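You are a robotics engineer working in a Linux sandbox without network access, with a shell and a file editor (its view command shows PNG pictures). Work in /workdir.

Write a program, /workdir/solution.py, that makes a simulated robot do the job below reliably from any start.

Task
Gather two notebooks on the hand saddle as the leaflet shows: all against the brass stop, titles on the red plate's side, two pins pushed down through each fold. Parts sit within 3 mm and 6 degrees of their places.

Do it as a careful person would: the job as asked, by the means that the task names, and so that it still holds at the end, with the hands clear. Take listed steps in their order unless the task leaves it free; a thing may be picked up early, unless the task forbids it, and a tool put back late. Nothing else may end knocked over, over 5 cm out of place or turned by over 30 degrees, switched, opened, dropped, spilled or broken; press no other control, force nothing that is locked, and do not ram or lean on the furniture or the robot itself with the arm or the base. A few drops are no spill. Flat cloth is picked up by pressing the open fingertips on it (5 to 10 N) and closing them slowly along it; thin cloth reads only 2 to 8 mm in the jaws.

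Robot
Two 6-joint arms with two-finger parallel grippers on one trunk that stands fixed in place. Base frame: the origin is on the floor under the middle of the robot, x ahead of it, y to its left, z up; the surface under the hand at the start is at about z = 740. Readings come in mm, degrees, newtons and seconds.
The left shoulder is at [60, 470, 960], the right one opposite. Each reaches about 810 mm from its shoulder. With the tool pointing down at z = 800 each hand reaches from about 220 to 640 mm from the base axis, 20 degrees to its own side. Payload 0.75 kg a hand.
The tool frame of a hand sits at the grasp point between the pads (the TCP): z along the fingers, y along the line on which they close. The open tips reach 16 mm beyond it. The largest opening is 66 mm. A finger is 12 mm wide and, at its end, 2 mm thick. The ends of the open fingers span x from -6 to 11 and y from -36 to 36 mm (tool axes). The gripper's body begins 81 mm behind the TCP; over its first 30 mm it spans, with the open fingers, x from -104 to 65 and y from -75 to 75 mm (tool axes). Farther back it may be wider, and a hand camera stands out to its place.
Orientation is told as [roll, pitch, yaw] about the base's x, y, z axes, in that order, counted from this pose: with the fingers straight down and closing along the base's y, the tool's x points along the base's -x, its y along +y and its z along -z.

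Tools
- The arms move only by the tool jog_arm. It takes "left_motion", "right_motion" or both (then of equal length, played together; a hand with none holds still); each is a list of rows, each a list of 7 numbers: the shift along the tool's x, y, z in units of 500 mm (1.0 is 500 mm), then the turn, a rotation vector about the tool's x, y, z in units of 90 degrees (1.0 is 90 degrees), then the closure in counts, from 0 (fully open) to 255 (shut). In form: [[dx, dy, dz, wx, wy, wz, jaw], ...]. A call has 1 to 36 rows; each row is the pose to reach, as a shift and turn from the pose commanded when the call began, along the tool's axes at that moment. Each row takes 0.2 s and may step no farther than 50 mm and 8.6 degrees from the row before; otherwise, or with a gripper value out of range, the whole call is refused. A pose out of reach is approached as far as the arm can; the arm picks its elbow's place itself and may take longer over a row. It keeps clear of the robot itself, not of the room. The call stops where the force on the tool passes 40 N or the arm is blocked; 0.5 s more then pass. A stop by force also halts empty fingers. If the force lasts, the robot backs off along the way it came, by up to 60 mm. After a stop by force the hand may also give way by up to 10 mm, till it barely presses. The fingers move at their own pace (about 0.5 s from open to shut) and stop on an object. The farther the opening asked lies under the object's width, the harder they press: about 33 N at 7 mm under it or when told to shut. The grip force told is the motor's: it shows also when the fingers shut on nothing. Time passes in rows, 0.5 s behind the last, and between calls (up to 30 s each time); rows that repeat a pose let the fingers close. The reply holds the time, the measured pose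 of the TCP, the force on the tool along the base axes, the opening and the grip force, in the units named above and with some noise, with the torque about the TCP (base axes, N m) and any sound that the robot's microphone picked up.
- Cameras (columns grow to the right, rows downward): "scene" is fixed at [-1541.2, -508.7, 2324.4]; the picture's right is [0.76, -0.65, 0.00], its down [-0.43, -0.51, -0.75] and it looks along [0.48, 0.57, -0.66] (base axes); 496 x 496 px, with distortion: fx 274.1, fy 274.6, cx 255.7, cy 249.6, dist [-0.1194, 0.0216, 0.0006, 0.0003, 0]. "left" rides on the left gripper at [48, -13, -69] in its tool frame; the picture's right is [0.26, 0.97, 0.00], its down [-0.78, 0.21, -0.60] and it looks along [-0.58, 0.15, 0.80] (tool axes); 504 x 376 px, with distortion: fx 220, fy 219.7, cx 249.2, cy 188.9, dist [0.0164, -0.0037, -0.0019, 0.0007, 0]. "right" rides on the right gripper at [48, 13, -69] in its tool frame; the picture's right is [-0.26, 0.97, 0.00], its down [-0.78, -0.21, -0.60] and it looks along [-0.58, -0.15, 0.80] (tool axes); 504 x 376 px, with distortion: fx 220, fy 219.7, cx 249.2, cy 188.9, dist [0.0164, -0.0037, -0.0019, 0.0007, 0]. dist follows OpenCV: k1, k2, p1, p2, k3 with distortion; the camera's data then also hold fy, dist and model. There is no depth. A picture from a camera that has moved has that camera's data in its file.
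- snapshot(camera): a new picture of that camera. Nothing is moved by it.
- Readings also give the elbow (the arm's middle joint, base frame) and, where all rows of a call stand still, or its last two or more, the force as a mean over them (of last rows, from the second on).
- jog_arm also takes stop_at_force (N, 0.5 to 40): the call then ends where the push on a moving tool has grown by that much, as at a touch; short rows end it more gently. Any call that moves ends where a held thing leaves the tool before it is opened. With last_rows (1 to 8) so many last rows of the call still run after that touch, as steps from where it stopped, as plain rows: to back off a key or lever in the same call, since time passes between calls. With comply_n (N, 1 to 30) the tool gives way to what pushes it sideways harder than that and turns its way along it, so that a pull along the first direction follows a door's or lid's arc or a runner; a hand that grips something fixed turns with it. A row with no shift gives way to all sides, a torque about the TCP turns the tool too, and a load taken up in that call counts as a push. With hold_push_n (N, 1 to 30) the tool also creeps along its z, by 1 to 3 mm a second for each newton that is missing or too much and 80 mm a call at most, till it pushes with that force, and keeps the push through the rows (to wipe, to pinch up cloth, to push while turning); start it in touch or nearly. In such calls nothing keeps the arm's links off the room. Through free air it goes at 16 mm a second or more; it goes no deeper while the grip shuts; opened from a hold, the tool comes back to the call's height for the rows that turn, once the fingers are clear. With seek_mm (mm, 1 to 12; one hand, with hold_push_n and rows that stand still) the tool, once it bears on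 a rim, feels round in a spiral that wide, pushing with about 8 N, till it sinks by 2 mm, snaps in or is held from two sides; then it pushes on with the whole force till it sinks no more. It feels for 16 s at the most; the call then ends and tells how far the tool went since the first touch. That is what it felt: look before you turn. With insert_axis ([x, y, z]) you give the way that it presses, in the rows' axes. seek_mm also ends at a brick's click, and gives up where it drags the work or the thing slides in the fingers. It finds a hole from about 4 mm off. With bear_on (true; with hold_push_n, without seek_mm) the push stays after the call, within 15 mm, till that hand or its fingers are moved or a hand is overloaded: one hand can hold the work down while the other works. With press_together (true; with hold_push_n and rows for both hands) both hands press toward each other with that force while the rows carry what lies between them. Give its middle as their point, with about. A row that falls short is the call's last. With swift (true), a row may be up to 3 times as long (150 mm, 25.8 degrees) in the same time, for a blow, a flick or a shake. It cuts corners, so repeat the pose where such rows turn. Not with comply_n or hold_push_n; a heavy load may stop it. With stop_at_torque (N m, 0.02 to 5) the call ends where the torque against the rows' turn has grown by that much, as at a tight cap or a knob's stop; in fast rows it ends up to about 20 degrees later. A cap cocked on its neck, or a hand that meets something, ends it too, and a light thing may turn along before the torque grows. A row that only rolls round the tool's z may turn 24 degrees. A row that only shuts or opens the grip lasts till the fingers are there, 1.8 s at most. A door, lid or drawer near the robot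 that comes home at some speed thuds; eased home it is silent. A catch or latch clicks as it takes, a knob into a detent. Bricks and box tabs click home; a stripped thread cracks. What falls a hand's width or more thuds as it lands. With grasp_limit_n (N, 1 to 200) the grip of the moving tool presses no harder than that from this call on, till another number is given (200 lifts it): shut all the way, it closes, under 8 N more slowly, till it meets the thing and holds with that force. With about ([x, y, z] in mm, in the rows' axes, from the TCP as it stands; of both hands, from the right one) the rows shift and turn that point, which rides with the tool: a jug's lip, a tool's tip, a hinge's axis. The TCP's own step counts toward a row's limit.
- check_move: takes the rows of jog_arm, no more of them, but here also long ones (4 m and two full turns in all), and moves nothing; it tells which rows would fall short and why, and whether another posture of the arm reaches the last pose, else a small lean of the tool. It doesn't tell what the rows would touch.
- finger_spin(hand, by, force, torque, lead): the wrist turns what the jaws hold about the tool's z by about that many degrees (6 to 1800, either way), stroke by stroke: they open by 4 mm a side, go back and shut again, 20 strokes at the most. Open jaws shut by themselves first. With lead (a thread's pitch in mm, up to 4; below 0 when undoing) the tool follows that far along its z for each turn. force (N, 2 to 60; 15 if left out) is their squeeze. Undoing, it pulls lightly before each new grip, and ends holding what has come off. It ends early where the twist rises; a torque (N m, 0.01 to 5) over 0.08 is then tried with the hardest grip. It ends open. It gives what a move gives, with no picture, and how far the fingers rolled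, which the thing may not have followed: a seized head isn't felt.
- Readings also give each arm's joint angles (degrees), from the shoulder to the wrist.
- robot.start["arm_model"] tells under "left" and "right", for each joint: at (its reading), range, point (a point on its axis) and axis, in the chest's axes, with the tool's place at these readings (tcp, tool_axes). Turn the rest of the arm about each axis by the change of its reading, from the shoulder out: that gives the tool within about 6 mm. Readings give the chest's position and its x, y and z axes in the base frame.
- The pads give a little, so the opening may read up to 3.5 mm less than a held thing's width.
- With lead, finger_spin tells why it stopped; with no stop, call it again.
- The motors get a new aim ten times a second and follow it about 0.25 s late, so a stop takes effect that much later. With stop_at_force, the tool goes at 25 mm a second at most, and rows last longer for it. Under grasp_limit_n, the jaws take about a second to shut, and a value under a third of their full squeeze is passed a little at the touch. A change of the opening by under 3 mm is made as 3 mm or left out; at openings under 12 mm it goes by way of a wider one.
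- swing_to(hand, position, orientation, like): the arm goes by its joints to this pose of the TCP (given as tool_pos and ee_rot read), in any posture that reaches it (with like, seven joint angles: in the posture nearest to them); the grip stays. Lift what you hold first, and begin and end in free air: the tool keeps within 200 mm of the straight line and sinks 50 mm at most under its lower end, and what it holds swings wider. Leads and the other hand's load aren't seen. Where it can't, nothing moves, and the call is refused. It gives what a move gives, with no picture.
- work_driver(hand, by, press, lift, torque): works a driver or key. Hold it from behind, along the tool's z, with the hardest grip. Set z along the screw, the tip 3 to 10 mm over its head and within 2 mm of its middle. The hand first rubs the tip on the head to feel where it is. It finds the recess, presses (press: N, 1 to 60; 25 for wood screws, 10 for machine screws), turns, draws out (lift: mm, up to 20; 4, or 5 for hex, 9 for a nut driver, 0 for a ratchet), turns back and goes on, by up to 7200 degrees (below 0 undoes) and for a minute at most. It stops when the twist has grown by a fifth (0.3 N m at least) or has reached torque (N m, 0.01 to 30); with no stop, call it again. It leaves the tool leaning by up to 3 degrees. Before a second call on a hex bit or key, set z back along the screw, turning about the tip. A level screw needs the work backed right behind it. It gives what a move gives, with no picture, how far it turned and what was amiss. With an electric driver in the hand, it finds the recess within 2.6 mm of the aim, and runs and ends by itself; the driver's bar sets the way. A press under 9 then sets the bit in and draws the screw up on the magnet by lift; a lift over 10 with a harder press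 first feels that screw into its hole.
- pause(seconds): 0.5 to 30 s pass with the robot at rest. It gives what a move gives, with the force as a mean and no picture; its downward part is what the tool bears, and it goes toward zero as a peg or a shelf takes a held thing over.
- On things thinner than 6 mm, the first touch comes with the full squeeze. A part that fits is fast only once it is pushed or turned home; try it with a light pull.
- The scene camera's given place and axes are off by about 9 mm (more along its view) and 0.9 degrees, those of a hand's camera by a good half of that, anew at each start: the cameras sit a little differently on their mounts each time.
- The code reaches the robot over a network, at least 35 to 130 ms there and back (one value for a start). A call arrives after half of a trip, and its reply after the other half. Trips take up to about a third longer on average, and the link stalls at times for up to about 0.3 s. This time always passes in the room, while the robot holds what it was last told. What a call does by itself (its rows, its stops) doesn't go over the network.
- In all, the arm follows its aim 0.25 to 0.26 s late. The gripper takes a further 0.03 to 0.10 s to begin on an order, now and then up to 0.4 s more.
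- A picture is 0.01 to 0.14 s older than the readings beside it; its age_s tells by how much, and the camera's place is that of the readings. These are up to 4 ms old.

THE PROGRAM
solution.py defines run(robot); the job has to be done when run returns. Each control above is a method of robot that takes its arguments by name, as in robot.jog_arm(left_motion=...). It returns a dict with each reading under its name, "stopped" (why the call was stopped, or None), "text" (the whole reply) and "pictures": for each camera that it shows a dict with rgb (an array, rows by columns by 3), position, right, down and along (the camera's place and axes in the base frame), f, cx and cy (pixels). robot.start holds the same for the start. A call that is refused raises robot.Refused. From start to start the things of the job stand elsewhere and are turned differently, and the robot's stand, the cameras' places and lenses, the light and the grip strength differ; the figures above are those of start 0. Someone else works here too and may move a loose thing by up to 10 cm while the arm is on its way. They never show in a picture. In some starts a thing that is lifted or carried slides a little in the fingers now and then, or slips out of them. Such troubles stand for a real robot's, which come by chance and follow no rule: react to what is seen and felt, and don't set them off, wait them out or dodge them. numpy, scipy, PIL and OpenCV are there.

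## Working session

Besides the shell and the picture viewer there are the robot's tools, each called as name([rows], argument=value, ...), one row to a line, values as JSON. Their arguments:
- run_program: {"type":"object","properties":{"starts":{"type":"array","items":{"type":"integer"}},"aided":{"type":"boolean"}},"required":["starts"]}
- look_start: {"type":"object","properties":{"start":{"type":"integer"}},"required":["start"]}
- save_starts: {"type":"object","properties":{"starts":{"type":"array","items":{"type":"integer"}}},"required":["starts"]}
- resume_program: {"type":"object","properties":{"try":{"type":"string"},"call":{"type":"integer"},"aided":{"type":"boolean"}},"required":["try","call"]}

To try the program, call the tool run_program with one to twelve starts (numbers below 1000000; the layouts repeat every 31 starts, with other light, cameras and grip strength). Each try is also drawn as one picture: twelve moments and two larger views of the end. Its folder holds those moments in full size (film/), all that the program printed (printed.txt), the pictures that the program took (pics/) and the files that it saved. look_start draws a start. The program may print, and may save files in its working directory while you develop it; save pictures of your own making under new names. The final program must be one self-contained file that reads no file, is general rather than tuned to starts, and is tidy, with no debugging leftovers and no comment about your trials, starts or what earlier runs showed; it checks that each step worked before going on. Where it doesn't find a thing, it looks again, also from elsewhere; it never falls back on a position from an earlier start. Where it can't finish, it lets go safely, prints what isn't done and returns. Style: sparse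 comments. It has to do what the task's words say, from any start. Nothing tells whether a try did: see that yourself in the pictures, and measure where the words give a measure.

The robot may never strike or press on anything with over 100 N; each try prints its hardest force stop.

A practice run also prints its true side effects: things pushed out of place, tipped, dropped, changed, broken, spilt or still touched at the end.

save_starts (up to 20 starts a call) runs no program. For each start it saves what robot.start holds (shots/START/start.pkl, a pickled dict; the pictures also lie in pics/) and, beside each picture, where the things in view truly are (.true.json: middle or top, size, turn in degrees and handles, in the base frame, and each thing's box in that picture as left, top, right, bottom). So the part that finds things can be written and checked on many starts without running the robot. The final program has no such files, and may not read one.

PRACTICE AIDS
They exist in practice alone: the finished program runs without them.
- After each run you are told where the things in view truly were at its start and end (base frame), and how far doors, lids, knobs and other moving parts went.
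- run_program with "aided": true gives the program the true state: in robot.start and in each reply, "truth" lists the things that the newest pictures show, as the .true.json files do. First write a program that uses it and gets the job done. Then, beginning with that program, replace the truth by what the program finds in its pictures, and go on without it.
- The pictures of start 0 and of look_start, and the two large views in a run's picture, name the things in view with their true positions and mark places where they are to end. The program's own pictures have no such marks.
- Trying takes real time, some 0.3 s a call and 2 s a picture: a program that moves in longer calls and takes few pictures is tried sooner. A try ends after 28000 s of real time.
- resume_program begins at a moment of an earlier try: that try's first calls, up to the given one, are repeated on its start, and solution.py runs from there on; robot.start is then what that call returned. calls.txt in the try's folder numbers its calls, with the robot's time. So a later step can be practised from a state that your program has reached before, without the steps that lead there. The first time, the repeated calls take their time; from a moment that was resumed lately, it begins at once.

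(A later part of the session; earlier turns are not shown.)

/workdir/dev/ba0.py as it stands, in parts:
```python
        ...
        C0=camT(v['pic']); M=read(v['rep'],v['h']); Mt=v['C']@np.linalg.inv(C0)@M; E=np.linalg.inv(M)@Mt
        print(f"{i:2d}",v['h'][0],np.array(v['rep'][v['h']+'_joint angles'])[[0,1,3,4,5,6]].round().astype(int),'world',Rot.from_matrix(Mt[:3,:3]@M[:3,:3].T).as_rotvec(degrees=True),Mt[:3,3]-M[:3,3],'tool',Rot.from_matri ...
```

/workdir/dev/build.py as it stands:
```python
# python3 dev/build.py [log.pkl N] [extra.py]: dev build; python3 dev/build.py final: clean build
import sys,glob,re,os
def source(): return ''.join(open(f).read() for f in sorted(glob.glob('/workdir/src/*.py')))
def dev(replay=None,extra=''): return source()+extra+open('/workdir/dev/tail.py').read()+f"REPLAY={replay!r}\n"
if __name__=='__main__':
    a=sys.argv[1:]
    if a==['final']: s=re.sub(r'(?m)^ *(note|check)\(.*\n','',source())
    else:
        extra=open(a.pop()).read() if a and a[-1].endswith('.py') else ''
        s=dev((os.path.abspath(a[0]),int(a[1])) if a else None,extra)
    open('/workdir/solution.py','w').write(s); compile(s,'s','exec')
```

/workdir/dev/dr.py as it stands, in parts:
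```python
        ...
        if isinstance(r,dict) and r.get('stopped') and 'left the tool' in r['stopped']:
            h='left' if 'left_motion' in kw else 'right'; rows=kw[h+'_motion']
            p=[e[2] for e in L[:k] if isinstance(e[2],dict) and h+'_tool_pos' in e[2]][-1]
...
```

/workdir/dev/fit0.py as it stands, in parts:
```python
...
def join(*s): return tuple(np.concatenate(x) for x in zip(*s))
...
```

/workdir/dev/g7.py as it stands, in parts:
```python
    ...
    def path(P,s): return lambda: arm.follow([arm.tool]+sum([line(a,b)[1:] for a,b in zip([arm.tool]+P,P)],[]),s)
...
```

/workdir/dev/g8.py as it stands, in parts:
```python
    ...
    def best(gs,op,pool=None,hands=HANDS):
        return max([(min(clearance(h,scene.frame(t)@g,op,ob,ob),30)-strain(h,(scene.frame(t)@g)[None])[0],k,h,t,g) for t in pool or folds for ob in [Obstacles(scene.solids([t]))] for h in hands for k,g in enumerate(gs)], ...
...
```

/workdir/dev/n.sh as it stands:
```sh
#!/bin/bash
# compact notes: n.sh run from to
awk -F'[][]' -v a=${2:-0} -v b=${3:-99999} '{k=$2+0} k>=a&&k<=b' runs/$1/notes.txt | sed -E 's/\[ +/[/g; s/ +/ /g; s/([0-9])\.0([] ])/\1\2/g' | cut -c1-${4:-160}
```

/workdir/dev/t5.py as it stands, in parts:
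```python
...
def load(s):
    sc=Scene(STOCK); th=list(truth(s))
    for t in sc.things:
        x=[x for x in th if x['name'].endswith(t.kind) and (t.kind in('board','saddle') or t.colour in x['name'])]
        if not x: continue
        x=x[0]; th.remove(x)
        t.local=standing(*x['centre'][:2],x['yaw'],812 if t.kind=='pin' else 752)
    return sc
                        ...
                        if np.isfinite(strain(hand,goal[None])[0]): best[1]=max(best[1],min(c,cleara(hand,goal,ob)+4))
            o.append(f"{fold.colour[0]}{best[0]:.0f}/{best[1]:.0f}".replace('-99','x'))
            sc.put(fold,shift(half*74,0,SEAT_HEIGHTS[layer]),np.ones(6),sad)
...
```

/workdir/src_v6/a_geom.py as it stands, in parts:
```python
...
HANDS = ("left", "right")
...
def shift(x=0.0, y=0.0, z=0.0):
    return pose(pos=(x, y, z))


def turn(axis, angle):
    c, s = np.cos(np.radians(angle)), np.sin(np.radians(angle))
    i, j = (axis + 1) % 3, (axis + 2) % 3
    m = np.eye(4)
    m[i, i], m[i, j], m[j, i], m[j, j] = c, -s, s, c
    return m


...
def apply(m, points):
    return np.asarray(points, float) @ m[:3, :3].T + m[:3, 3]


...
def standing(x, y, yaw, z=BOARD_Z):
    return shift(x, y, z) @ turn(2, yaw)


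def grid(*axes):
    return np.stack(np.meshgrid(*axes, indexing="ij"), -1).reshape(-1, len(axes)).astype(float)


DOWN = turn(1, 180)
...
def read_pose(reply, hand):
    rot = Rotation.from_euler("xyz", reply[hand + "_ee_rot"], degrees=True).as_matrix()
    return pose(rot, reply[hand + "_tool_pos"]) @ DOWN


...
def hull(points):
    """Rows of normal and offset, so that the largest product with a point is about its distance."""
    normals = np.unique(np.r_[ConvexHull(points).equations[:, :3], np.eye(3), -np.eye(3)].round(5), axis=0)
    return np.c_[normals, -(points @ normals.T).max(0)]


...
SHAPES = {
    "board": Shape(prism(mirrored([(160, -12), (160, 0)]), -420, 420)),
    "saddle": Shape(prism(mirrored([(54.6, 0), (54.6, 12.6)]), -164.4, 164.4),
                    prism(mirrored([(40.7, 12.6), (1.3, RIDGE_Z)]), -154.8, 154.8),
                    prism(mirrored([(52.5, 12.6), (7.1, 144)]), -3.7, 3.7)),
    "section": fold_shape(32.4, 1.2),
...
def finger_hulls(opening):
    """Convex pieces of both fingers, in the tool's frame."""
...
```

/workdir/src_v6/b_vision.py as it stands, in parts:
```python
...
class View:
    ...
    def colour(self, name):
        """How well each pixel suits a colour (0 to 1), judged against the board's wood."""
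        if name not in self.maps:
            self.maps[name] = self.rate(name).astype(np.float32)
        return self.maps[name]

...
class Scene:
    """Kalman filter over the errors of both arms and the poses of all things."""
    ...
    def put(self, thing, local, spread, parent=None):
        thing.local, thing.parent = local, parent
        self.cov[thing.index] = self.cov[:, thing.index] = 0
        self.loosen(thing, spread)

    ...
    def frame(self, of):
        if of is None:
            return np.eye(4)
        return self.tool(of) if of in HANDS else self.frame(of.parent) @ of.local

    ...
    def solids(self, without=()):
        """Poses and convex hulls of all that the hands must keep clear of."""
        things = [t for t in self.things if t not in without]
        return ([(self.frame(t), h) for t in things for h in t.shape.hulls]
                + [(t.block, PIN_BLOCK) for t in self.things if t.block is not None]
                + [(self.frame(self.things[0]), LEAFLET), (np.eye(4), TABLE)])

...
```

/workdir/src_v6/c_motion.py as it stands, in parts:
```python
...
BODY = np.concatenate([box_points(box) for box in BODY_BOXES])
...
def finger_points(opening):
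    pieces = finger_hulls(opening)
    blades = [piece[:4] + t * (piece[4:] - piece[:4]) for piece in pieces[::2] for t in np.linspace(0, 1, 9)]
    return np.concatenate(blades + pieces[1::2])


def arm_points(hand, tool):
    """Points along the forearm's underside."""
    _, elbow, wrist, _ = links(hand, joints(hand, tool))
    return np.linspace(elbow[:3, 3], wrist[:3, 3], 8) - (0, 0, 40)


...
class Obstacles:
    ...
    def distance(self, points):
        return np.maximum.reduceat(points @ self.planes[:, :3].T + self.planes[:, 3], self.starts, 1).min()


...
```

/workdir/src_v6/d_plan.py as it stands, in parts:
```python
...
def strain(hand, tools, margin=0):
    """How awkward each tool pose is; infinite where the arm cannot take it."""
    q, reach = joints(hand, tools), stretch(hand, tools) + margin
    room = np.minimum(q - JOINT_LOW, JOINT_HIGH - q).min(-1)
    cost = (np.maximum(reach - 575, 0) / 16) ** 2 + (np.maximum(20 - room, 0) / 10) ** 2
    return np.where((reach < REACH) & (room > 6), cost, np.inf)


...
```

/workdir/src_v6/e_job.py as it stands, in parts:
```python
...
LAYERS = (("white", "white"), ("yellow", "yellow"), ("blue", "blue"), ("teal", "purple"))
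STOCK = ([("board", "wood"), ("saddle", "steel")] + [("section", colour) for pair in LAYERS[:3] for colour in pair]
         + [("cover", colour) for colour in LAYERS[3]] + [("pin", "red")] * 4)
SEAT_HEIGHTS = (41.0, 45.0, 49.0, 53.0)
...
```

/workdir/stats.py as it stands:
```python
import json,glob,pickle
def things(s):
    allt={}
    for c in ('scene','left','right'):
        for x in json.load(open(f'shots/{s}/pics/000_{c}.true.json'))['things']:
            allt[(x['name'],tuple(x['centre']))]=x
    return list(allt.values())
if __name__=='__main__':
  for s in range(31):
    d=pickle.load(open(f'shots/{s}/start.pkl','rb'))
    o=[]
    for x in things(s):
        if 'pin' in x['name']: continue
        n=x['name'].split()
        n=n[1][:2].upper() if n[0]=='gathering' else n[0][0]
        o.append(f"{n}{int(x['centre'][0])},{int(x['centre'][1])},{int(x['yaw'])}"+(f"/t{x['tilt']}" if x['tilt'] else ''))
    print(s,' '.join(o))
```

```bash
cd /workdir; sed -n 160,568p src/b_vision.py
```

```text
# ---------------------------------------------------------------- the scene

class Thing:
    def __init__(self, kind, colour, local, parent, index):
        self.kind, self.colour, self.local, self.parent, self.index = kind, colour, local, parent, index
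        self.shape = SHAPES[kind]
        self.tracked, self.facing, self.score, self.origin = kind != "pin", 0.0, 0.0, local
        self.support, self.samples, self.shaft_seen = 0.0, 0, 0
        self.block, self.stray = None, False

    def __repr__(self):
        return f"{self.colour} {self.kind}"


class Scene:
    """Kalman filter over the errors of both arms and the poses of all things."""

    # joint zeros, sag under load, the shoulder's place, the tool's place, and a rest that changes with the posture
    ARM_SPREAD = np.r_[1.5, 1, 1, 2.5, 1.5, 2.5, 0.15, 0.3, 0.4, 0.3, 0.3, 0.3, 3, 3, 3, 0.3, 0.3, 0.3, 0.8, 0.8, 0.8,
                       0.15, 0.15, 0.15, 0.7, 0.7, 0.7]

    def __init__(self, stock):
        n = len(self.ARM_SPREAD)
        self.index = {hand: np.arange(n) + k * n for k, hand in enumerate(HANDS)}
        self.things = [Thing(kind, colour, shift(x=-3000), None, 2 * n + 6 * k + np.arange(6))
                       for k, (kind, colour) in enumerate(stock)]
        self.readings, self.openings, self.seen_at, self.mounts, self.wood = {}, {}, {}, {}, {}
        self.reset()

    def reset(self):
        self.errors = {hand: np.zeros(len(self.ARM_SPREAD)) for hand in HANDS}
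        self.cov = np.diag(np.r_[self.ARM_SPREAD, self.ARM_SPREAD, np.zeros(6 * len(self.things))] ** 2)

    def put(self, thing, local, spread, parent=None):
        thing.local, thing.parent = local, parent
        self.cov[thing.index] = self.cov[:, thing.index] = 0
        self.loosen(thing, spread)

    def turn_round(self, thing):
        flip = np.array([-1, -1, 1, -1, -1, 1])
        thing.local, thing.facing = thing.local @ turn(2, 180), -thing.facing
        self.cov[thing.index] *= flip[:, None]
        self.cov[:, thing.index] *= flip

    def loosen(self, thing, spread):
        """Adds doubt about a thing's turn and shift; a held thing turns about the fingertips."""
        lever = np.eye(6)
        if thing.parent in HANDS:
            lever[3:, :3] = np.radians(np.cross(apply(inv(thing.local), TIP), np.eye(3))).T
        self.cov[np.ix_(thing.index, thing.index)] += (lever * np.square(spread)) @ lever.T

    def tool(self, hand, q=None, errors=None):
        q = self.readings[hand] if q is None else q
        e = self.errors[hand] if errors is None else errors
        true = q + e[:6]
        true[[1, 2, 4]] += e[6:9] * gravity_load(hand, q)[[1, 2, 4]]
        base = shift(*shoulder(hand))
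        return base @ twist(e[9:15]) @ inv(base) @ forward(hand, true) @ twist(e[15:21] + e[21:27])

    def tool_jacobian(self, hand):
        back, e = inv(self.tool(hand)), self.errors[hand]
        return np.array([untwist(back @ self.tool(hand, errors=e + d * 0.01)) * 100 for d in np.eye(len(e))]).T

    def joints_for(self, hand, goal):
        """The readings at which the tool truly has this pose."""
        aim = goal
        for _ in range(4):
            aim = aim @ inv(self.tool(hand, joints(hand, aim))) @ goal
        return joints(hand, aim)

    def frame(self, of):
        if of is None:
            return np.eye(4)
        return self.tool(of) if of in HANDS else self.frame(of.parent) @ of.local

    def aim(self, view):
        self.readings.update(view.readings)
        view.camera = self.tool(view.hand) @ self.mounts[view.hand]

    def nudge(self, x):
        for hand in HANDS:
            self.errors[hand] = self.errors[hand] + x[self.index[hand]]
        for thing in self.things:
            thing.local = thing.local @ twist(x[thing.index])

    def triangles(self, without=()):
        return np.concatenate([apply(self.frame(t), t.shape.triangles) for t in self.things if t not in without])

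    def mask_hand(self, view, hand):
        """Blanks what the other hand covers in a view."""
        self.aim(view)
        tool = self.tool(hand)
        view.blank([apply(inv(view.camera) @ tool, piece) for piece in finger_hulls(self.openings[hand]) + BODY_BOXES], 5)

    def masked(self, view, things):
        """A copy of a view in which these things are blanked."""
        view = copy.copy(view)
        view.clear = view.clear.copy()
        view.blank([apply(inv(view.camera) @ self.frame(t), t.shape.edges.reshape(-1, 3)) for t in things], 5)
        return view

    def solids(self, without=()):
        """Poses and convex hulls of all that the hands must keep clear of."""
        things = [t for t in self.things if t not in without]
        return ([(self.frame(t), h) for t in things for h in t.shape.hulls]
                + [(t.block, PIN_BLOCK) for t in self.things if t.block is not None]
                + [(self.frame(self.things[0]), LEAFLET), (np.eye(4), TABLE)])

    def visible(self, view, points, without=()):
        ok = view.at(view.clear, view.project(points)) > 0
        ok[ok] = ~hidden(view.camera[:3, 3], points[ok], self.triangles(without))
        return ok

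    def outline(self, view, things):
        """Evenly spaced visible marks on the things' edges and along the pins' shafts."""
        parts = [np.zeros((0, 9))]
        for number, thing in enumerate(things):
            shape, frame, pin = thing.shape, self.frame(thing), thing.kind == "pin"
            sight = apply(inv(frame), view.camera[:3, 3]) - shape.edges.mean(1)
            a, b = (sight * shape.face_a).sum(1) > 0, (sight * shape.face_b).sum(1) > 0
            edges = [(edge, False) for edge in shape.edges[(a != b) | (a & b & shape.crease)]]
            if pin:
                standing_in_block = thing.parent is None and frame[2, 2] > 0.9
                edges.append(([(0, 0, -PIN_HEAD - 1), (0, 0, -34 if standing_in_block else 3 - PIN_LENGTH)], True))
            for edge, shaft in edges:
                start, end = apply(frame, edge)
                length = np.linalg.norm(end - start)
                if length < (1 if pin else 5):
                    continue
                line = np.linspace(start, end, int(length / 4) + 3)
                pixels = view.project(line)
                inside = ((pixels > -20) & (pixels < view.size + 20)).all(1)
                if inside.sum() < 2:
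                    continue
                run = np.r_[0, np.cumsum(np.linalg.norm(np.diff(pixels[inside], axis=0), axis=1))]
                count = max(int((run[-1] - 4) / (4 if pin else 7)), int(pin))
                if count < 1:
                    continue
                spots = 2 + (np.arange(count) + 0.5) * (run[-1] - 4) / count
                points = np.array([np.interp(spots, run, c) for c in line[inside].T]).T
                parts.append(np.c_[points, np.tile(np.r_[(end - start) / length, number, 1 / (1 + count / 12), shaft], (count, 1))])
        rows = np.concatenate(parts)
        rows = rows[self.visible(view, rows[:, :3])]
        owner = rows[:, 6].astype(int)
        return Marks(owner, rows[:, :3], rows[:, 3:6], rows[:, 7], rows[:, 8] > 0, np.array([t.colour for t in things])[owner])

    def jacobian(self, view, things, owner, points, normals, arms):
        """Change of each point's picture along its normal with every unknown."""
        p = apply(inv(view.camera), points)
        slope = np.c_[normals, -(normals * p[:, :2]).sum(1) / p[:, 2]] * view.f / p[:, 2:] @ view.camera[:3, :3].T
        jac = np.zeros((len(points), len(self.cov)))

        def add(of, rows, sign):
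            m = self.frame(of)
            block = sign * np.c_[np.radians(np.cross(points[rows] - m[:3, 3], slope[rows])) @ m[:3, :3],
                                 slope[rows] @ m[:3, :3]]
            if of in HANDS:
                jac[np.ix_(rows, self.index[of])] += block @ arms[of]
            else:
                jac[np.ix_(rows, of.index)] += block

        add(view.hand, np.arange(len(points)), -1)
        for number, of in enumerate(things):
            while of is not None:
                add(of, np.flatnonzero(owner == number), 1)
                of = None if of in HANDS else of.parent
        return jac, p[:, 2]

    def coarse_step(self, view, pixels, normals, jac, marks):
        """Draws from the present uncertainty till the model lies on strong edges."""
        values, vectors = np.linalg.eigh(self.cov)
        root = vectors * np.sqrt(np.maximum(values, 0))
        u, s, vt = np.linalg.svd(jac @ root, full_matrices=False)
        k = int(np.clip((s > 0.4 * np.sqrt(len(pixels))).sum(), 1, 14))
        offsets, g, gate = view.contrast(pixels, normals, 30, marks)
        g = gaussian_filter1d(np.minimum(g, 12) * gate, 2.2, 1) * marks.share[:, None]
        rows = np.arange(len(pixels))

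        def score(tries):
            columns = np.round(2 * (tries @ (u[:, :k] * s[:k]).T - offsets[0])).astype(int)
            return g[rows, np.clip(columns, 0, len(offsets) - 1)].sum(1) - 4 * (tries ** 2).sum(1)

        return root @ vt[:k].T @ climb(score, np.zeros(k), np.ones(k), 10, 1500)[0]

    def observe(self, view, without=()):
        """Corrects the unknowns by the things at rest in a picture."""
        self.mask_hand(view, HANDS[view.hand == "left"])
        self.judge_light(view)
        for hand in HANDS:
            self.forget_posture(hand)
        self.fit(view, [t for t in self.things if t.tracked and t.parent not in HANDS and t not in without])

    def track(self, view, thing, spread, scales=(1, 3)):
        """Fits one thing that may have shifted by about spread, or by a multiple of it."""
        before, results = self.state(), []
        for scale in scales:
            self.restore(before)
            self.loosen(thing, scale * np.array(spread))
            self.fit(view, [thing])
            results.append((thing.support - 0.04 * scale, self.state()))
            if thing.support > 0.85:
                break
        self.restore(max(results, key=lambda result: result[0])[1])
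        self.aim(view)

    def state(self):
        return dict(self.errors), self.cov.copy(), [dict(vars(thing)) for thing in self.things]

    def restore(self, state):
        self.errors, self.cov = dict(state[0]), state[1].copy()
        for thing, values in zip(self.things, state[2]):
            vars(thing).update(values)

    def fit(self, view, things):
        arms = {hand: self.tool_jacobian(hand) for hand in HANDS}
        x, cov = np.zeros(len(self.cov)), self.cov
        for thing in things:
            thing.support, thing.samples = 0.0, 0
        for limit in (None, 7, 4, 2.5, 2):
            self.aim(view)
            marks = self.outline(view, things)
            if len(marks.points) < 6:
                break
            pixels, normals = view.project(marks.points), view.normals(marks.points, marks.tangents)
            jac, depth = self.jacobian(view, things, marks.owner, marks.points, normals, arms)
            doubt = np.sqrt(((jac @ self.cov) * jac).sum(1))
            if limit is None:
                if np.percentile(doubt, 90) > 1.8:
                    x = self.coarse_step(view, pixels, normals, jac, marks)
                    self.nudge(x)
                continue
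            reach = np.clip(3 * doubt, 2, limit)
            offset, weight = view.find_edges(pixels, normals, reach, marks)
            noise = 0.3 ** 2 + (0.2 * view.f / depth) ** 2
            wanted, new = offset + jac @ x, x
            for k in range(6):
                miss = wanted - jac @ new
                w = weight * marks.share / noise / (1 + miss ** 2 / np.maximum(noise * 1.5, (reach / (2 + k)) ** 2)) ** 2
                gain = np.eye(len(x)) + self.cov @ (jac.T @ (jac * w[:, None]))
                new = np.linalg.solve(gain, self.cov @ (jac.T @ (w * wanted)))
            cov = np.linalg.solve(gain, self.cov)
            self.nudge(new - x)
            x = new
            good = (weight > 0.2) & (np.abs(wanted - jac @ x) < 0.4 + 1.2 * np.sqrt(noise))
            for number, thing in enumerate(things):
                own = marks.owner == number
                thing.samples, thing.support = own.sum(), good[own].sum() / max(own.sum(), 1)
                thing.shaft_seen = good[own & marks.shaft].sum()
        self.cov = (cov + cov.T) / 2
        self.aim(view)

    def forget_posture(self, hand):
        q, rest = self.readings[hand], self.index[hand][21:]
        keep = 0.97 * np.exp(-np.abs(q - self.seen_at.get(hand, q)).max() / 25)
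        self.seen_at[hand] = q
        self.errors[hand] = self.errors[hand] * np.r_[np.ones(21), np.full(6, keep)]
        self.cov[rest] *= keep
        self.cov[:, rest] *= keep
        self.cov[rest, rest] += (1 - keep ** 2) * self.ARM_SPREAD[21:] ** 2

    def judge_light(self, view):
        points = apply(self.frame(self.things[0]), grid(np.arange(-405, 406, 15), np.arange(-145, 146, 15), [0]))
        tones = view.at(view.tone, view.project(points[self.visible(view, points)]))
        tones = tones[wooden(tones)]
        if len(tones) > 40:
            self.wood[view.hand] = np.r_[np.median(tones[:, :2], 0), np.percentile(tones[:, 2], 60)]
        view.wood, view.maps = self.wood.get(view.hand, np.array([10.0, -21, 528])), {}

    def colour_share(self, view, thing, points, colour):
        """Mean suitability of the visible ones among a thing's points, and their share."""
        points = apply(self.frame(thing), points)
        seen = points[self.visible(view, points)]
        return (view.at(view.colour(colour), view.project(seen)).mean() if len(seen) else 0.0), len(seen) / len(points)

    def judge_facing(self, view, thing):
        """Adds to the evidence that the title or the red plate lies on the thing's -y side."""
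        if thing.kind == "saddle":
            points, normal, colour = grid(np.arange(-138, -55, 4), (-44, -48, -52), [12.7]), (0, 0, 1), "plate"
        else:
            points, normal, colour = leaf_points(np.arange(35, 57, 3), np.arange(18, 54, 5)), (0, -0.94, 0.34), "label"
            points = points[points[:, 1] < 0] - (0, 0.5, 0)
        for sign, side in ((1, np.eye(4)), (-1, turn(2, 180))):
            sight = apply(inv(self.frame(thing) @ side), view.camera[:3, 3]) - points.mean(0)
            clarity = min(max(unit(sight) @ normal - 0.15, 0) * 600 / np.linalg.norm(sight), 1)
            shown, share = self.colour_share(view, thing, apply(side, points), colour)
            thing.facing += sign * clarity * share * np.clip((shown - 0.3) / 0.3, -0.7, 1)


# ---------------------------------------------------------------- finding things

def leaf_points(xs, depths):
    """Points on both outer faces of a fold, by their depth under the ridge."""
    g = grid(xs, (-1, 1), depths)
    return np.c_[g[:, 0], g[:, 1] * (1.1 + g[:, 2] * SLOPE), FOLD_HEIGHT - g[:, 2]]


def template(kind, colour):
    """Groups of points with the colour that they should show and their weight."""
    if kind == "saddle":
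        g = grid((-145, -100, -55, 55, 100, 145), (-1, 1), (15, 60, 100))
        stop = grid([0], (-1, 1), (8, 35, 60, 85, 110))
        rim = np.r_[grid(np.linspace(-150, 150, 9), [0], [RIDGE_Z]), grid(np.linspace(-150, 150, 7), (-55, 55), [5]),
                    grid((-165, 165), (-35, 0, 35), [5])]
        return [(np.c_[g[:, 0], g[:, 1] * g[:, 2] * SLOPE, RIDGE_Z - g[:, 2]], "steel", 0.6),
                (np.c_[stop[:, 0], stop[:, 1] * (2 + stop[:, 2] * SLOPE), 144 - stop[:, 2]], "brass", 0.8),
                (rim, "edge", 0.6)]
    if kind == "pin":
        head = np.array([(0, 0, -2), (0, 0, -8), (0, 0, -14), (4, 0, -8), (-4, 0, -8), (0, 4, -8), (0, -4, -8)], float)
        return [(head, "red", 1.6), (np.c_[ring(24, 6), np.full(6, -8)], "red", -0.6)]
    rim = np.r_[leaf_points((-70, 70), (15, 43, 70)), leaf_points((-50, -17, 17, 50), [FOLD_HEIGHT]),
                grid((-50, -17, 17, 50), [0], [FOLD_HEIGHT])]
    beyond = np.r_[leaf_points((-84, 84), (10, 45, 80)), grid((-50, 0, 50), [0], [FOLD_HEIGHT + 22])]
    return [(leaf_points((-64, -32, 0, 32, 64), (7, 43, 79)), colour, 1.3), (rim, "edge", 0.7), (beyond, colour, -0.5)]


def rests(tries, z):
    """Rotations and positions for rows of x, y, yaw and, if given, roll, pitch and rise."""
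    full = np.pad(tries, ((0, 0), (0, 6 - tries.shape[1])))
    return Rotation.from_euler("ZYX", full[:, [2, 4, 3]], degrees=True).as_matrix(), np.c_[full[:, :2], z + full[:, 5]]


def match(views, groups, rots, places):
    total = 0
    for points, colour, weight in groups:
        world = (points @ rots.transpose(0, 2, 1) + places[:, None]).astype(np.float32)
        seen, shown = 0, 0
        for view in views:
            pixels = view.project(world, view.camera.astype(np.float32))
            clear = view.at(view.clear, pixels)
            seen, shown = seen + clear.sum(1), shown + (clear * view.at(view.colour(colour), pixels)).sum(1)
        total = total + weight * shown / (seen + 0.25 * len(points))
    return total


def refine(views, groups, first, z, spread, tilts):
    """Score and pose of the best match near a first guess of x, y and yaw."""
    def score(tries):
        return match(views, groups, *rests(tries, z))

    best, top = climb(score, first, (spread, spread, 6), 5, 200)
    if tilts:
        tilted, higher = climb(score, np.r_[best, 0, 0, -2], (5, 5, 3, 7, 4, 3), 9, 300)
        best, top = (tilted, higher) if higher > top + 0.06 else (best, top)
    rots, places = rests(best[None], z)
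    return top, pose(rots[0], places[0])


def search(views, kind, colour, centre, count, z=BOARD_Z):
    """Likely poses of a thing round the board's centre, each with its score (about 1.5 when right)."""
    groups = template(kind, colour)
    step, apart = (5, 25) if kind == "pin" else (12, 55)
    spots = grid(*[np.arange(c - e, c + e + 1, step) for c, e in zip(centre, (290, 560))])
    probe = {"pin": groups[:1], "saddle": groups[1:2]}.get(kind, [(grid([0], [0], (25, 50, 75)), colour, 1)])
    merit = match(views, probe, *rests(np.c_[spots, np.zeros(len(spots))], z))
    spots = spots[np.argsort(-merit)[:220 * count]]
    yaws = [0] if kind == "pin" else np.arange(0, 180, 12)
    tries = np.c_[np.repeat(spots, len(yaws), 0), np.tile(yaws, len(spots))]
    merit, found = match(views, groups, *rests(tries, z)), []
    for _ in range(count + 2):
        first = tries[merit.argmax()]
        merit[np.linalg.norm(tries[:, :2] - first[:2], axis=1) < apart] = -9
        found.append(refine(views, groups, first, z, 0.6 * step, kind in FOLDS))
    return found


def stray_heads(views, centre, count):
    """Scores and poses of pin heads at any height."""
    groups, found = template("pin", "red"), []
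    for z in np.arange(TABLE_Z + 14, BOARD_Z + 215, 14):
        for top, m in distinct(search(views, "pin", "red", centre, count, z), 18):
            if top > 0.5:
                place, top = climb(lambda tries: match(views, groups, np.eye(3)[None], tries), m[:3, 3], np.full(3, 5.0), 5, 150)
                found.append((top, shift(*place)))
    return found


def pin_poses(views, head):
    """The likeliest poses of a pin whose head is at about this place."""
    shaft = grid([0], [0], np.linspace(3 - PIN_LENGTH, -PIN_HEAD - 4, 10))
    groups = [(points + (0, 0, PIN_HEAD / 2), colour, weight) for points, colour, weight in (
        (np.concatenate([np.c_[ring(5, 6), np.full(6, z)] for z in (-1.5, 1.5 - PIN_HEAD)]), "red", 1.5),
        (np.concatenate([np.c_[ring(11, 6), np.full(6, z)] for z in (3, -3 - PIN_HEAD)]), "red", -1),
        (shaft, "line", 1.5))]

    def frames(tries):
        return Rotation.from_euler("ZY", tries[:, 3:], degrees=True).as_matrix(), tries[:, :3]

    def score(tries):
        return match(views, groups, *frames(tries))

    ways = grid(np.arange(0, 360, 4), np.arange(3, 92, 4))
    head = climb(lambda tries: score(np.c_[tries, np.zeros((len(tries), 2))]), head, np.full(3, 4.0), 6, 300)[0]
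    tries = np.c_[np.tile(head, (len(ways), 1)), ways]
    merit, axes, poses = score(tries), frames(tries)[0][:, :, 2], []
    for _ in range(4):
        first = merit.argmax()
        merit[axes @ axes[first] > 0.9] = -9
        best, top = climb(score, tries[first], (1.5, 1.5, 1.5, 3, 3), 7, 300)
        poses.append((top, pose(frames(best[None])[0][0], best[:3]) @ shift(z=PIN_HEAD / 2)))
    return sorted(poses, key=lambda item: -item[0])


def distinct(found, apart):
    kept = []
    for top, m in sorted(found, key=lambda item: -item[0]):
        if all(np.linalg.norm(m[:2, 3] - other[:2, 3]) > apart for _, other in kept):
            kept.append((top, m))
    return kept
```

```bash
cd /workdir; dev/n.sh 034_start11 240 262 260 | grep -v odd; cat > /tmp/x.py <<'E'
import sys,pickle; sys.path[:0]=['.','dev']
import build; exec(build.dev())
L=pickle.load(open('runs/034_start11/log.pkl','rb'))['log']
for k in range(252,258):
    n,kw,r=L[k]
    if n=='jog_arm' and isinstance(r,dict):
        h='left' if 'left_motion' in kw else 'right'
        print(k+1,h,len(kw[h+'_motion']),np.array(r[h+'_joint angles']),r[h+'_tool_pos'],r[h+'_ee_rot'],r['text'][:150].replace('\n',' '))
    else: print(k+1,n,str(r)[:200] if isinstance(r,str) else '')
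E
OMP_NUM_THREADS=1 python3 /tmp/x.py
```

```text
[240] set teal sup0.98/47 S0.43/58 est[-204.6 158.4 42.1] rpy[-0.1 0 16.9] true[-205.3 156.2 43] y17 t0
[240] plan teal cover -1 right 0 True along-30 across-0 off4 cam+1 [0 0 0 -77 -0 53]
[243] pick teal sup0.95/40 S0.72/57 est[-205 157.9 43.1] rpy[0.1 -0.1 16.9] true[-205.3 156.2 43] y17 t0
[243] facing 3.5
[245] pick teal sup0.95/57 S0.63/63 est[-204.9 158.1 43.1] rpy[0.1 -0.3 16.9] true[-205.3 156.2 43] y17 t0
[245] facing 4.2
[247] pick teal sup0.97/69 S0.54/61 est[-204.8 158.2 43] rpy[0 -0.3 16.9] true[-205.3 156.2 43] y17 t0
[247] facing 4.9
[252] pinch 1 1.2:3.9
[253] lifted 3.9
[255] held teal sup1.00/44 S0.71/68 est[-204.6 159.4 92.6] rpy[-0.7 0.1 17.2] true[-204.7 157.5 93] y17 t1 F[-0.2 0.5 -3.7] o3.9
[256] ASTRAY [58.5 45.5 35 -18.7 125.4 -36.5] [36.6 38.7 40.2 17.5 72.1 144.5]
[257] REFUSED swing_to it found no way there; nothing moved
[257] TROUBLE it found no way there; nothing moved
[258] REFUSED jog_arm row 1 steps farther than a row can; nothing moved
[258] TROUBLE row 1 steps farther than a row can; nothing moved
[259] REFUSED jog_arm row 1 steps farther than a row can; nothing moved
[259] TROUBLE row 1 steps farther than a row can; nothing moved
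[260] REFUSED jog_arm row 1 steps farther than a row can; nothing moved
[260] TROUBLE row 1 steps farther than a row can; nothing moved
[261] REFUSED jog_arm row 1 steps farther than a row can; nothing moved
[261] TROUBLE row 1 steps farther than a row can; nothing moved
[262] REFUSED jog_arm row 1 steps farther than a row can; nothing moved
[262] TROUBLE row 1 steps farther than a row can; nothing moved
253 right 6 [ 58.5  48.5   0.0  58.0 -16.0 100.5 -28.3] [348.3, -103.3, 858.0] [-1.3, 31.2, 87.3] time: 415.6 left_tool_pos: [289.8, 433.3, 1076.7] left_ee_rot: [-1.4, 11.3, -67.8] left_wrist_force: [2.2, -1.3, -0.8] left_wrist_torque: [-0.07, -0.0
254 right 5 [ 58.5  45.9   0.0  54.9 -16.1 105.9 -30.0] [347.4, -103.0, 898.5] [-1.1, 31.1, 87.3] time: 417.1 left_tool_pos: [289.8, 433.4, 1076.7] left_ee_rot: [-1.4, 11.3, -67.8] left_wrist_force: [1.6, -0.2, -0.2] left_wrist_torque: [-0.06, -0.0
255 snapshot 
256 right 36 [ 58.5  45.5   0.0  35.0 -18.7 125.5 -36.6] [346.2, -102.6, 1006.3] [-0.8, 31.0, 87.4] time: 419.2 left_tool_pos: [289.7, 433.4, 1076.7] left_ee_rot: [-1.4, 11.3, -67.8] left_wrist_force: [1.5, 0.4, 0.5] left_wrist_torque: [-0.08, -0.04,
257 swing_to it found no way there; nothing moved
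258 jog_arm row 1 steps farther than a row can; nothing moved
```

```bash
cd /workdir; cat > /tmp/x.py <<'E'
import sys,pickle,glob,re,collections
L=pickle.load(open('runs/034_start11/log.pkl','rb'))['log']
r=L[255][2]; t=r['text']; print(t[t.find('chest axes'):][:900]); print({k:v for k,v in r.items() if k not in('text','truth','pictures') and not k.startswith(('left','right','chest'))})
print(L[255][1].keys(), [[round(x,3) for x in row] for row in L[255][1]['right_motion'][:36:3]])
print(len(L[257][1].get('right_motion',[])), L[257][1]['right_motion'][0])
E
python3 /tmp/x.py
```

```text
chest axes: [[1.0, 0.0, 0.0], [0.0, 1.0, 0.0], [0.0, 0.0, 1.0]]
{'stopped': None, 'time': 419.2}
dict_keys(['right_motion']) [[0.028, 0.0, -0.044, -0.002, -0.001, -0.001, 255], [0.089, -0.001, -0.149, -0.012, 0.018, -0.005, 255], [0.132, -0.024, -0.228, 0.005, -0.054, 0.112, 255], [0.111, -0.06, -0.221, -0.023, -0.119, 0.329, 255], [0.091, -0.096, -0.217, -0.075, -0.179, 0.554, 255], [0.072, -0.133, -0.218, -0.153, -0.23, 0.782, 255], [0.056, -0.17, -0.223, -0.256, -0.266, 1.007, 255], [0.044, -0.207, -0.232, -0.382, -0.28, 1.223, 255], [0.037, -0.245, -0.244, -0.528, -0.269, 1.422, 255], [0.034, -0.282, -0.258, -0.69, -0.227, 1.598, 255], [0.035, -0.318, -0.273, -0.865, -0.153, 1.749, 255], [0.04, -0.354, -0.289, 0.91, 0.034, -1.616, 255]]
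27 [-0.011185345989849566, -0.02000310149547249, 0.006752548489003403, 0.009760764239153114, -0.031319149094472136, -0.10996167320072657, 255]
```

```bash
cd /workdir; cat dev/t2.py; cat > dev/t6.py <<'E'
# feasibility of leaf pinches on true layouts
import sys,time; sys.path[:0]=['.','dev']
import build; exec(build.dev())
from stats import things as truth
OPENL=12.
def leaf_grasp(end,leaf,cam,theta,s0,d):
    L=shift(end*70,0,84.5)@turn(0,20*leaf)@shift(z=-s0)
    R=turn(1,end*theta)@turn(2,0 if cam*end>0 else 180)@DOWN
    return L@shift(-end*d)@R@shift(*-np.array([8.1 if cam>0 else -1.7,0,16]))
def dense(op):
    pieces=finger_hulls(op); return np.concatenate([p[:4]+t*(p[4:]-p[:4]) for p in pieces[::2] for t in np.linspace(0,1,25)]+pieces[1::2])
def own_room(g,leaf):
    other=hull(apply(shift(0,0,84.5)@turn(0,-20*leaf),grid((-70,70),(-.6,.6),(-90,1.5))))
    return min(Obstacles([(np.eye(4),other)]).distance(apply(g,dense(OPENL))),Obstacles([(np.eye(4),SHAPES['section'].hulls[0])]).distance(apply(g,BODY))-3)
rows=np.array([r for r in grid((1,-1),(1,-1),(1,-1),(15,20,25,30,40,50,60,70),(30,40,50,60,70),(5,8)) if own_room(leaf_grasp(*r),r[1])>2.5])
G=np.array([leaf_grasp(*r) for r in rows])
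def load(s):
    sc=Scene(STOCK); th=list(truth(s))
    for t in sc.things:
        x=[x for x in th if x['name'].endswith(t.kind) and (t.kind in('board','saddle') or t.colour in x['name'])]
        if not x: continue
        x=x[0]; th.remove(x)
        t.local=standing(*x['centre'][:2],x['yaw'],812 if t.kind=='pin' else 752)
        if t.kind=='pin': t.block=t.local
    return sc
FP=finger_points(OPENL)
def cleara(hand,tool,ob):
    return min(ob.distance(np.r_[apply(tool,BODY),arm_points(hand,tool)])-2,ob.distance(apply(tool,FP)))
if __name__=='__main__':
  for c in(1,-1):
    for d in(5,8): print(c,d,{int(t):sorted({int(r[4]) for r in rows if r[2]==c and r[5]==d and r[3]==t}) for t in set(rows[:,3])})
  for s in map(int,sys.argv[1:]) if sys.argv[1:] else range(31):
    sc=load(s); sad=sc.things[1]; S=sc.frame(sad); o=[]
    for layer,colours in enumerate(LAYERS):
        lh=1 if S[1,0]>0 else -1
        for half in (lh,-lh)[::1 if layer%2 else -1]:
            fold=max([t for t in sc.things if t.colour==colours[half>0] and t.parent is None],key=lambda t:sc.frame(t)[1,3]*half*lh)
            ob=Obstacles(sc.solids([fold])); F=sc.frame(fold); best=[-99,-99]
            for hand in HANDS:
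                for k in np.flatnonzero(np.isfinite(strain(hand,F@G))):
                    c=cleara(hand,F@G[k],ob); best[0]=max(best[0],c)
                    if c<=best[1]: continue
                    flip=0 if rows[k,0]==half else 180
                    if flip and fold.kind=='cover': continue
                    for gap in (28,45):
                        goal=S@shift(half*(74+gap),0,SEAT_HEIGHTS[layer]+8)@turn(2,flip)@G[k]
                        if np.isfinite(strain(hand,goal[None])[0]): best[1]=max(best[1],min(c,cleara(hand,goal,ob)+4))
            o.append(f"{fold.colour[0]}"+('.' if best[1]>=6 else f"{best[0]:.0f}/{best[1]:.0f}".replace('-99','x')))
            sc.put(fold,shift(half*74,0,SEAT_HEIGHTS[layer]),np.ones(6),sad)
    print(s,' '.join(o),flush=True)
E
OMP_NUM_THREADS=1 python3 dev/t6.py
```

```text
# planner on true layouts
import sys,time; sys.path[:0]=['.','dev']
import build; exec(build.dev())
from stats import things as truth
for s in map(int,sys.argv[1:]) if sys.argv[1:] else range(31):
    t0=time.time(); sc=Scene(STOCK); th=truth(s); o=[]
    th=list(th)
    for t in sc.things:
        x=[x for x in th if x['name'].endswith(t.kind) and (t.kind in('board','saddle') or t.colour in x['name'])]
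        if not x: continue
        x=x[0]; th.remove(x)
        t.local=standing(*x['centre'][:2],x['yaw'],812 if t.kind=='pin' else 752)
        if t.kind in FOLDS and x['tilt']>5:
            B=sc.things[0].local; c=shift(*x['centre'])@turn(2,x['yaw']); foot=grid((-70,70),(-32,32),[0])
            def err(m):
                p=apply(m,foot); on=(np.abs(apply(inv(B),p)[:,:2])<(420,160)).all(1); return np.abs(p[:,2]-np.where(on,752,740)).sum()
            t.local=min([c@turn(2,a)@turn(0,x['tilt'])@turn(2,-a)@shift(z=-43) for a in range(0,360,10)],key=err)
    job=Job.__new__(Job); job.scene=sc; job.saddle=sc.things[1]; S=sc.frame(job.saddle); job.stacks={-1:[],1:[]}
    D=lambda g:','.join(__import__('re').findall(r'-?\d+',describe(g))[:3])
    for layer,colours in enumerate(LAYERS):
        lh=1 if S[1,0]>0 else -1
        for half in (lh,-lh)[::1 if layer%2 else -1]:
            fold=max([t for t in sc.things if t.colour==colours[half>0] and t.parent is None],key=lambda t:sc.frame(t)[1,3]*half*lh)
            goals=job.goals(fold,half); txt=fold.colour[0]
            for _ in range(4):
                direct=plan_carry(sc,fold,sc.frame(fold),goals); relay=plan_relay(sc,fold,goals) if direct.cost>5 else direct
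                p=direct if direct.cost<=relay.cost+3 else relay
                if not p.hand: txt+='FAIL'; break
                txt+=f"{p.hand[0].upper()}{p.cost:.0f}"
                if p is direct:
                    m=inv(S)@p.goal; gap=abs(m[0,3])-74; roll=np.degrees(np.arcsin(m[1,2]))
                    if p.cost>4.5: txt+=f"({D(p.grasp)};r{abs(roll):.0f})"
                    if gap>10:
                        seat=S@shift(half*74,0,SEAT_HEIGHTS[layer]); q=plan_carry(sc,fold,S@shift(half*gap)@inv(S)@seat,[(0,seat)],DRAGS); txt+=f"s{q.cost:.0f}"
                    break
                fold.local=p.goal; txt+='>'
            sc.put(fold,shift(half*74,0,SEAT_HEIGHTS[layer]),np.ones(6),job.saddle); o.append(txt); job.stacks[half].append(fold)
    print(s,' '.join(o),f"{time.time()-t0:.0f}s",flush=True)
1 5 {70: [30, 40, 50, 60, 70], 40: [40, 50, 60, 70], 50: [30, 40, 50, 60, 70], 25: [70], 60: [30, 40, 50, 60, 70], 30: [50, 60, 70]}
1 8 {70: [30, 40, 50, 60, 70], 40: [50, 60, 70], 50: [40, 50, 60, 70], 25: [], 60: [30, 40, 50, 60, 70], 30: [60, 70]}
-1 5 {70: [30, 40, 50, 60, 70], 40: [50, 60, 70], 50: [40, 50, 60, 70], 25: [], 60: [30, 40, 50, 60, 70], 30: []}
-1 8 {70: [30, 40, 50, 60, 70], 40: [60, 70], 50: [50, 60, 70], 25: [], 60: [40, 50, 60, 70], 30: []}
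0 w-6/-6 w. y. y. b. b. t. p.
1 w. w. y. y3/1 b. b. p38/x t38/x
2 w. w. y. y5/-2 b. b. t38/-14 p.
3 w. w. y. y. b. b. t36/3 p.
4 w2/2 w. y. y. b. b. t. p.
5 w-1/x w. y. y3/x b38/x b. p39/x t36/x
6 w. w. y. y. b. b. t. p.
7 w2/2 w. y. y6/0 b. b. t. p.
8 w-1/-1 w. y. y1/-2 b. b. t. p38/x
9 w5/-9 w. y-1/-1 y2/-9 b38/-9 b. t38/4 p38/-9
10 w. w. y. y. b. b. t. p.
11 w. w38/-5 y9/-5 y2/-2 b. b38/-5 p38/x t.
12 w-3/-3 w. y. y. b. b. t. p.
13 w-10/-10 w. y. y. b. b. p38/x t.
14 w-3/x w. yx/x y1/-2 b. b. t. p.
15 w. w38/-4 y-3/-4 y2/2 b. b38/3 t38/x p.
16 w. w. y. y. b. b. t. p38/-6
17 w. w. y1/1 y. b. b. t. p.
18 w38/x w. y-11/-11 y2/x b37/x b. p47/x t36/x
19 w. w. y. y-3/-8 b. b. p38/x t30/x
20 w1/1 w. y. y2/-1 b. b. t. p.
21 w. w. y. y2/1 b. b. t. p.
22 w-3/-3 w. y. y. b. b. t36/4 p.
23 w. w. y6/6 y6/-9 b. b. t38/-18 p.
24 w-5/-5 w38/-5 y38/-5 y6/0 b. b38/-5 p48/x t38/-0
25 w. w. y. y. b. b. t. p.
26 w-0/-0 w. y. y. b. b. p38/x t36/x
27 w. w. y. y. b. b. t38/-14 p.
28 w-1/-1 w. y. y. b. b. t. p.
29 w. w. y2/2 y. b. b. t. p.
30 w-1/-1 w. y-4/-4 y6/-3 b. b. t. p.
```

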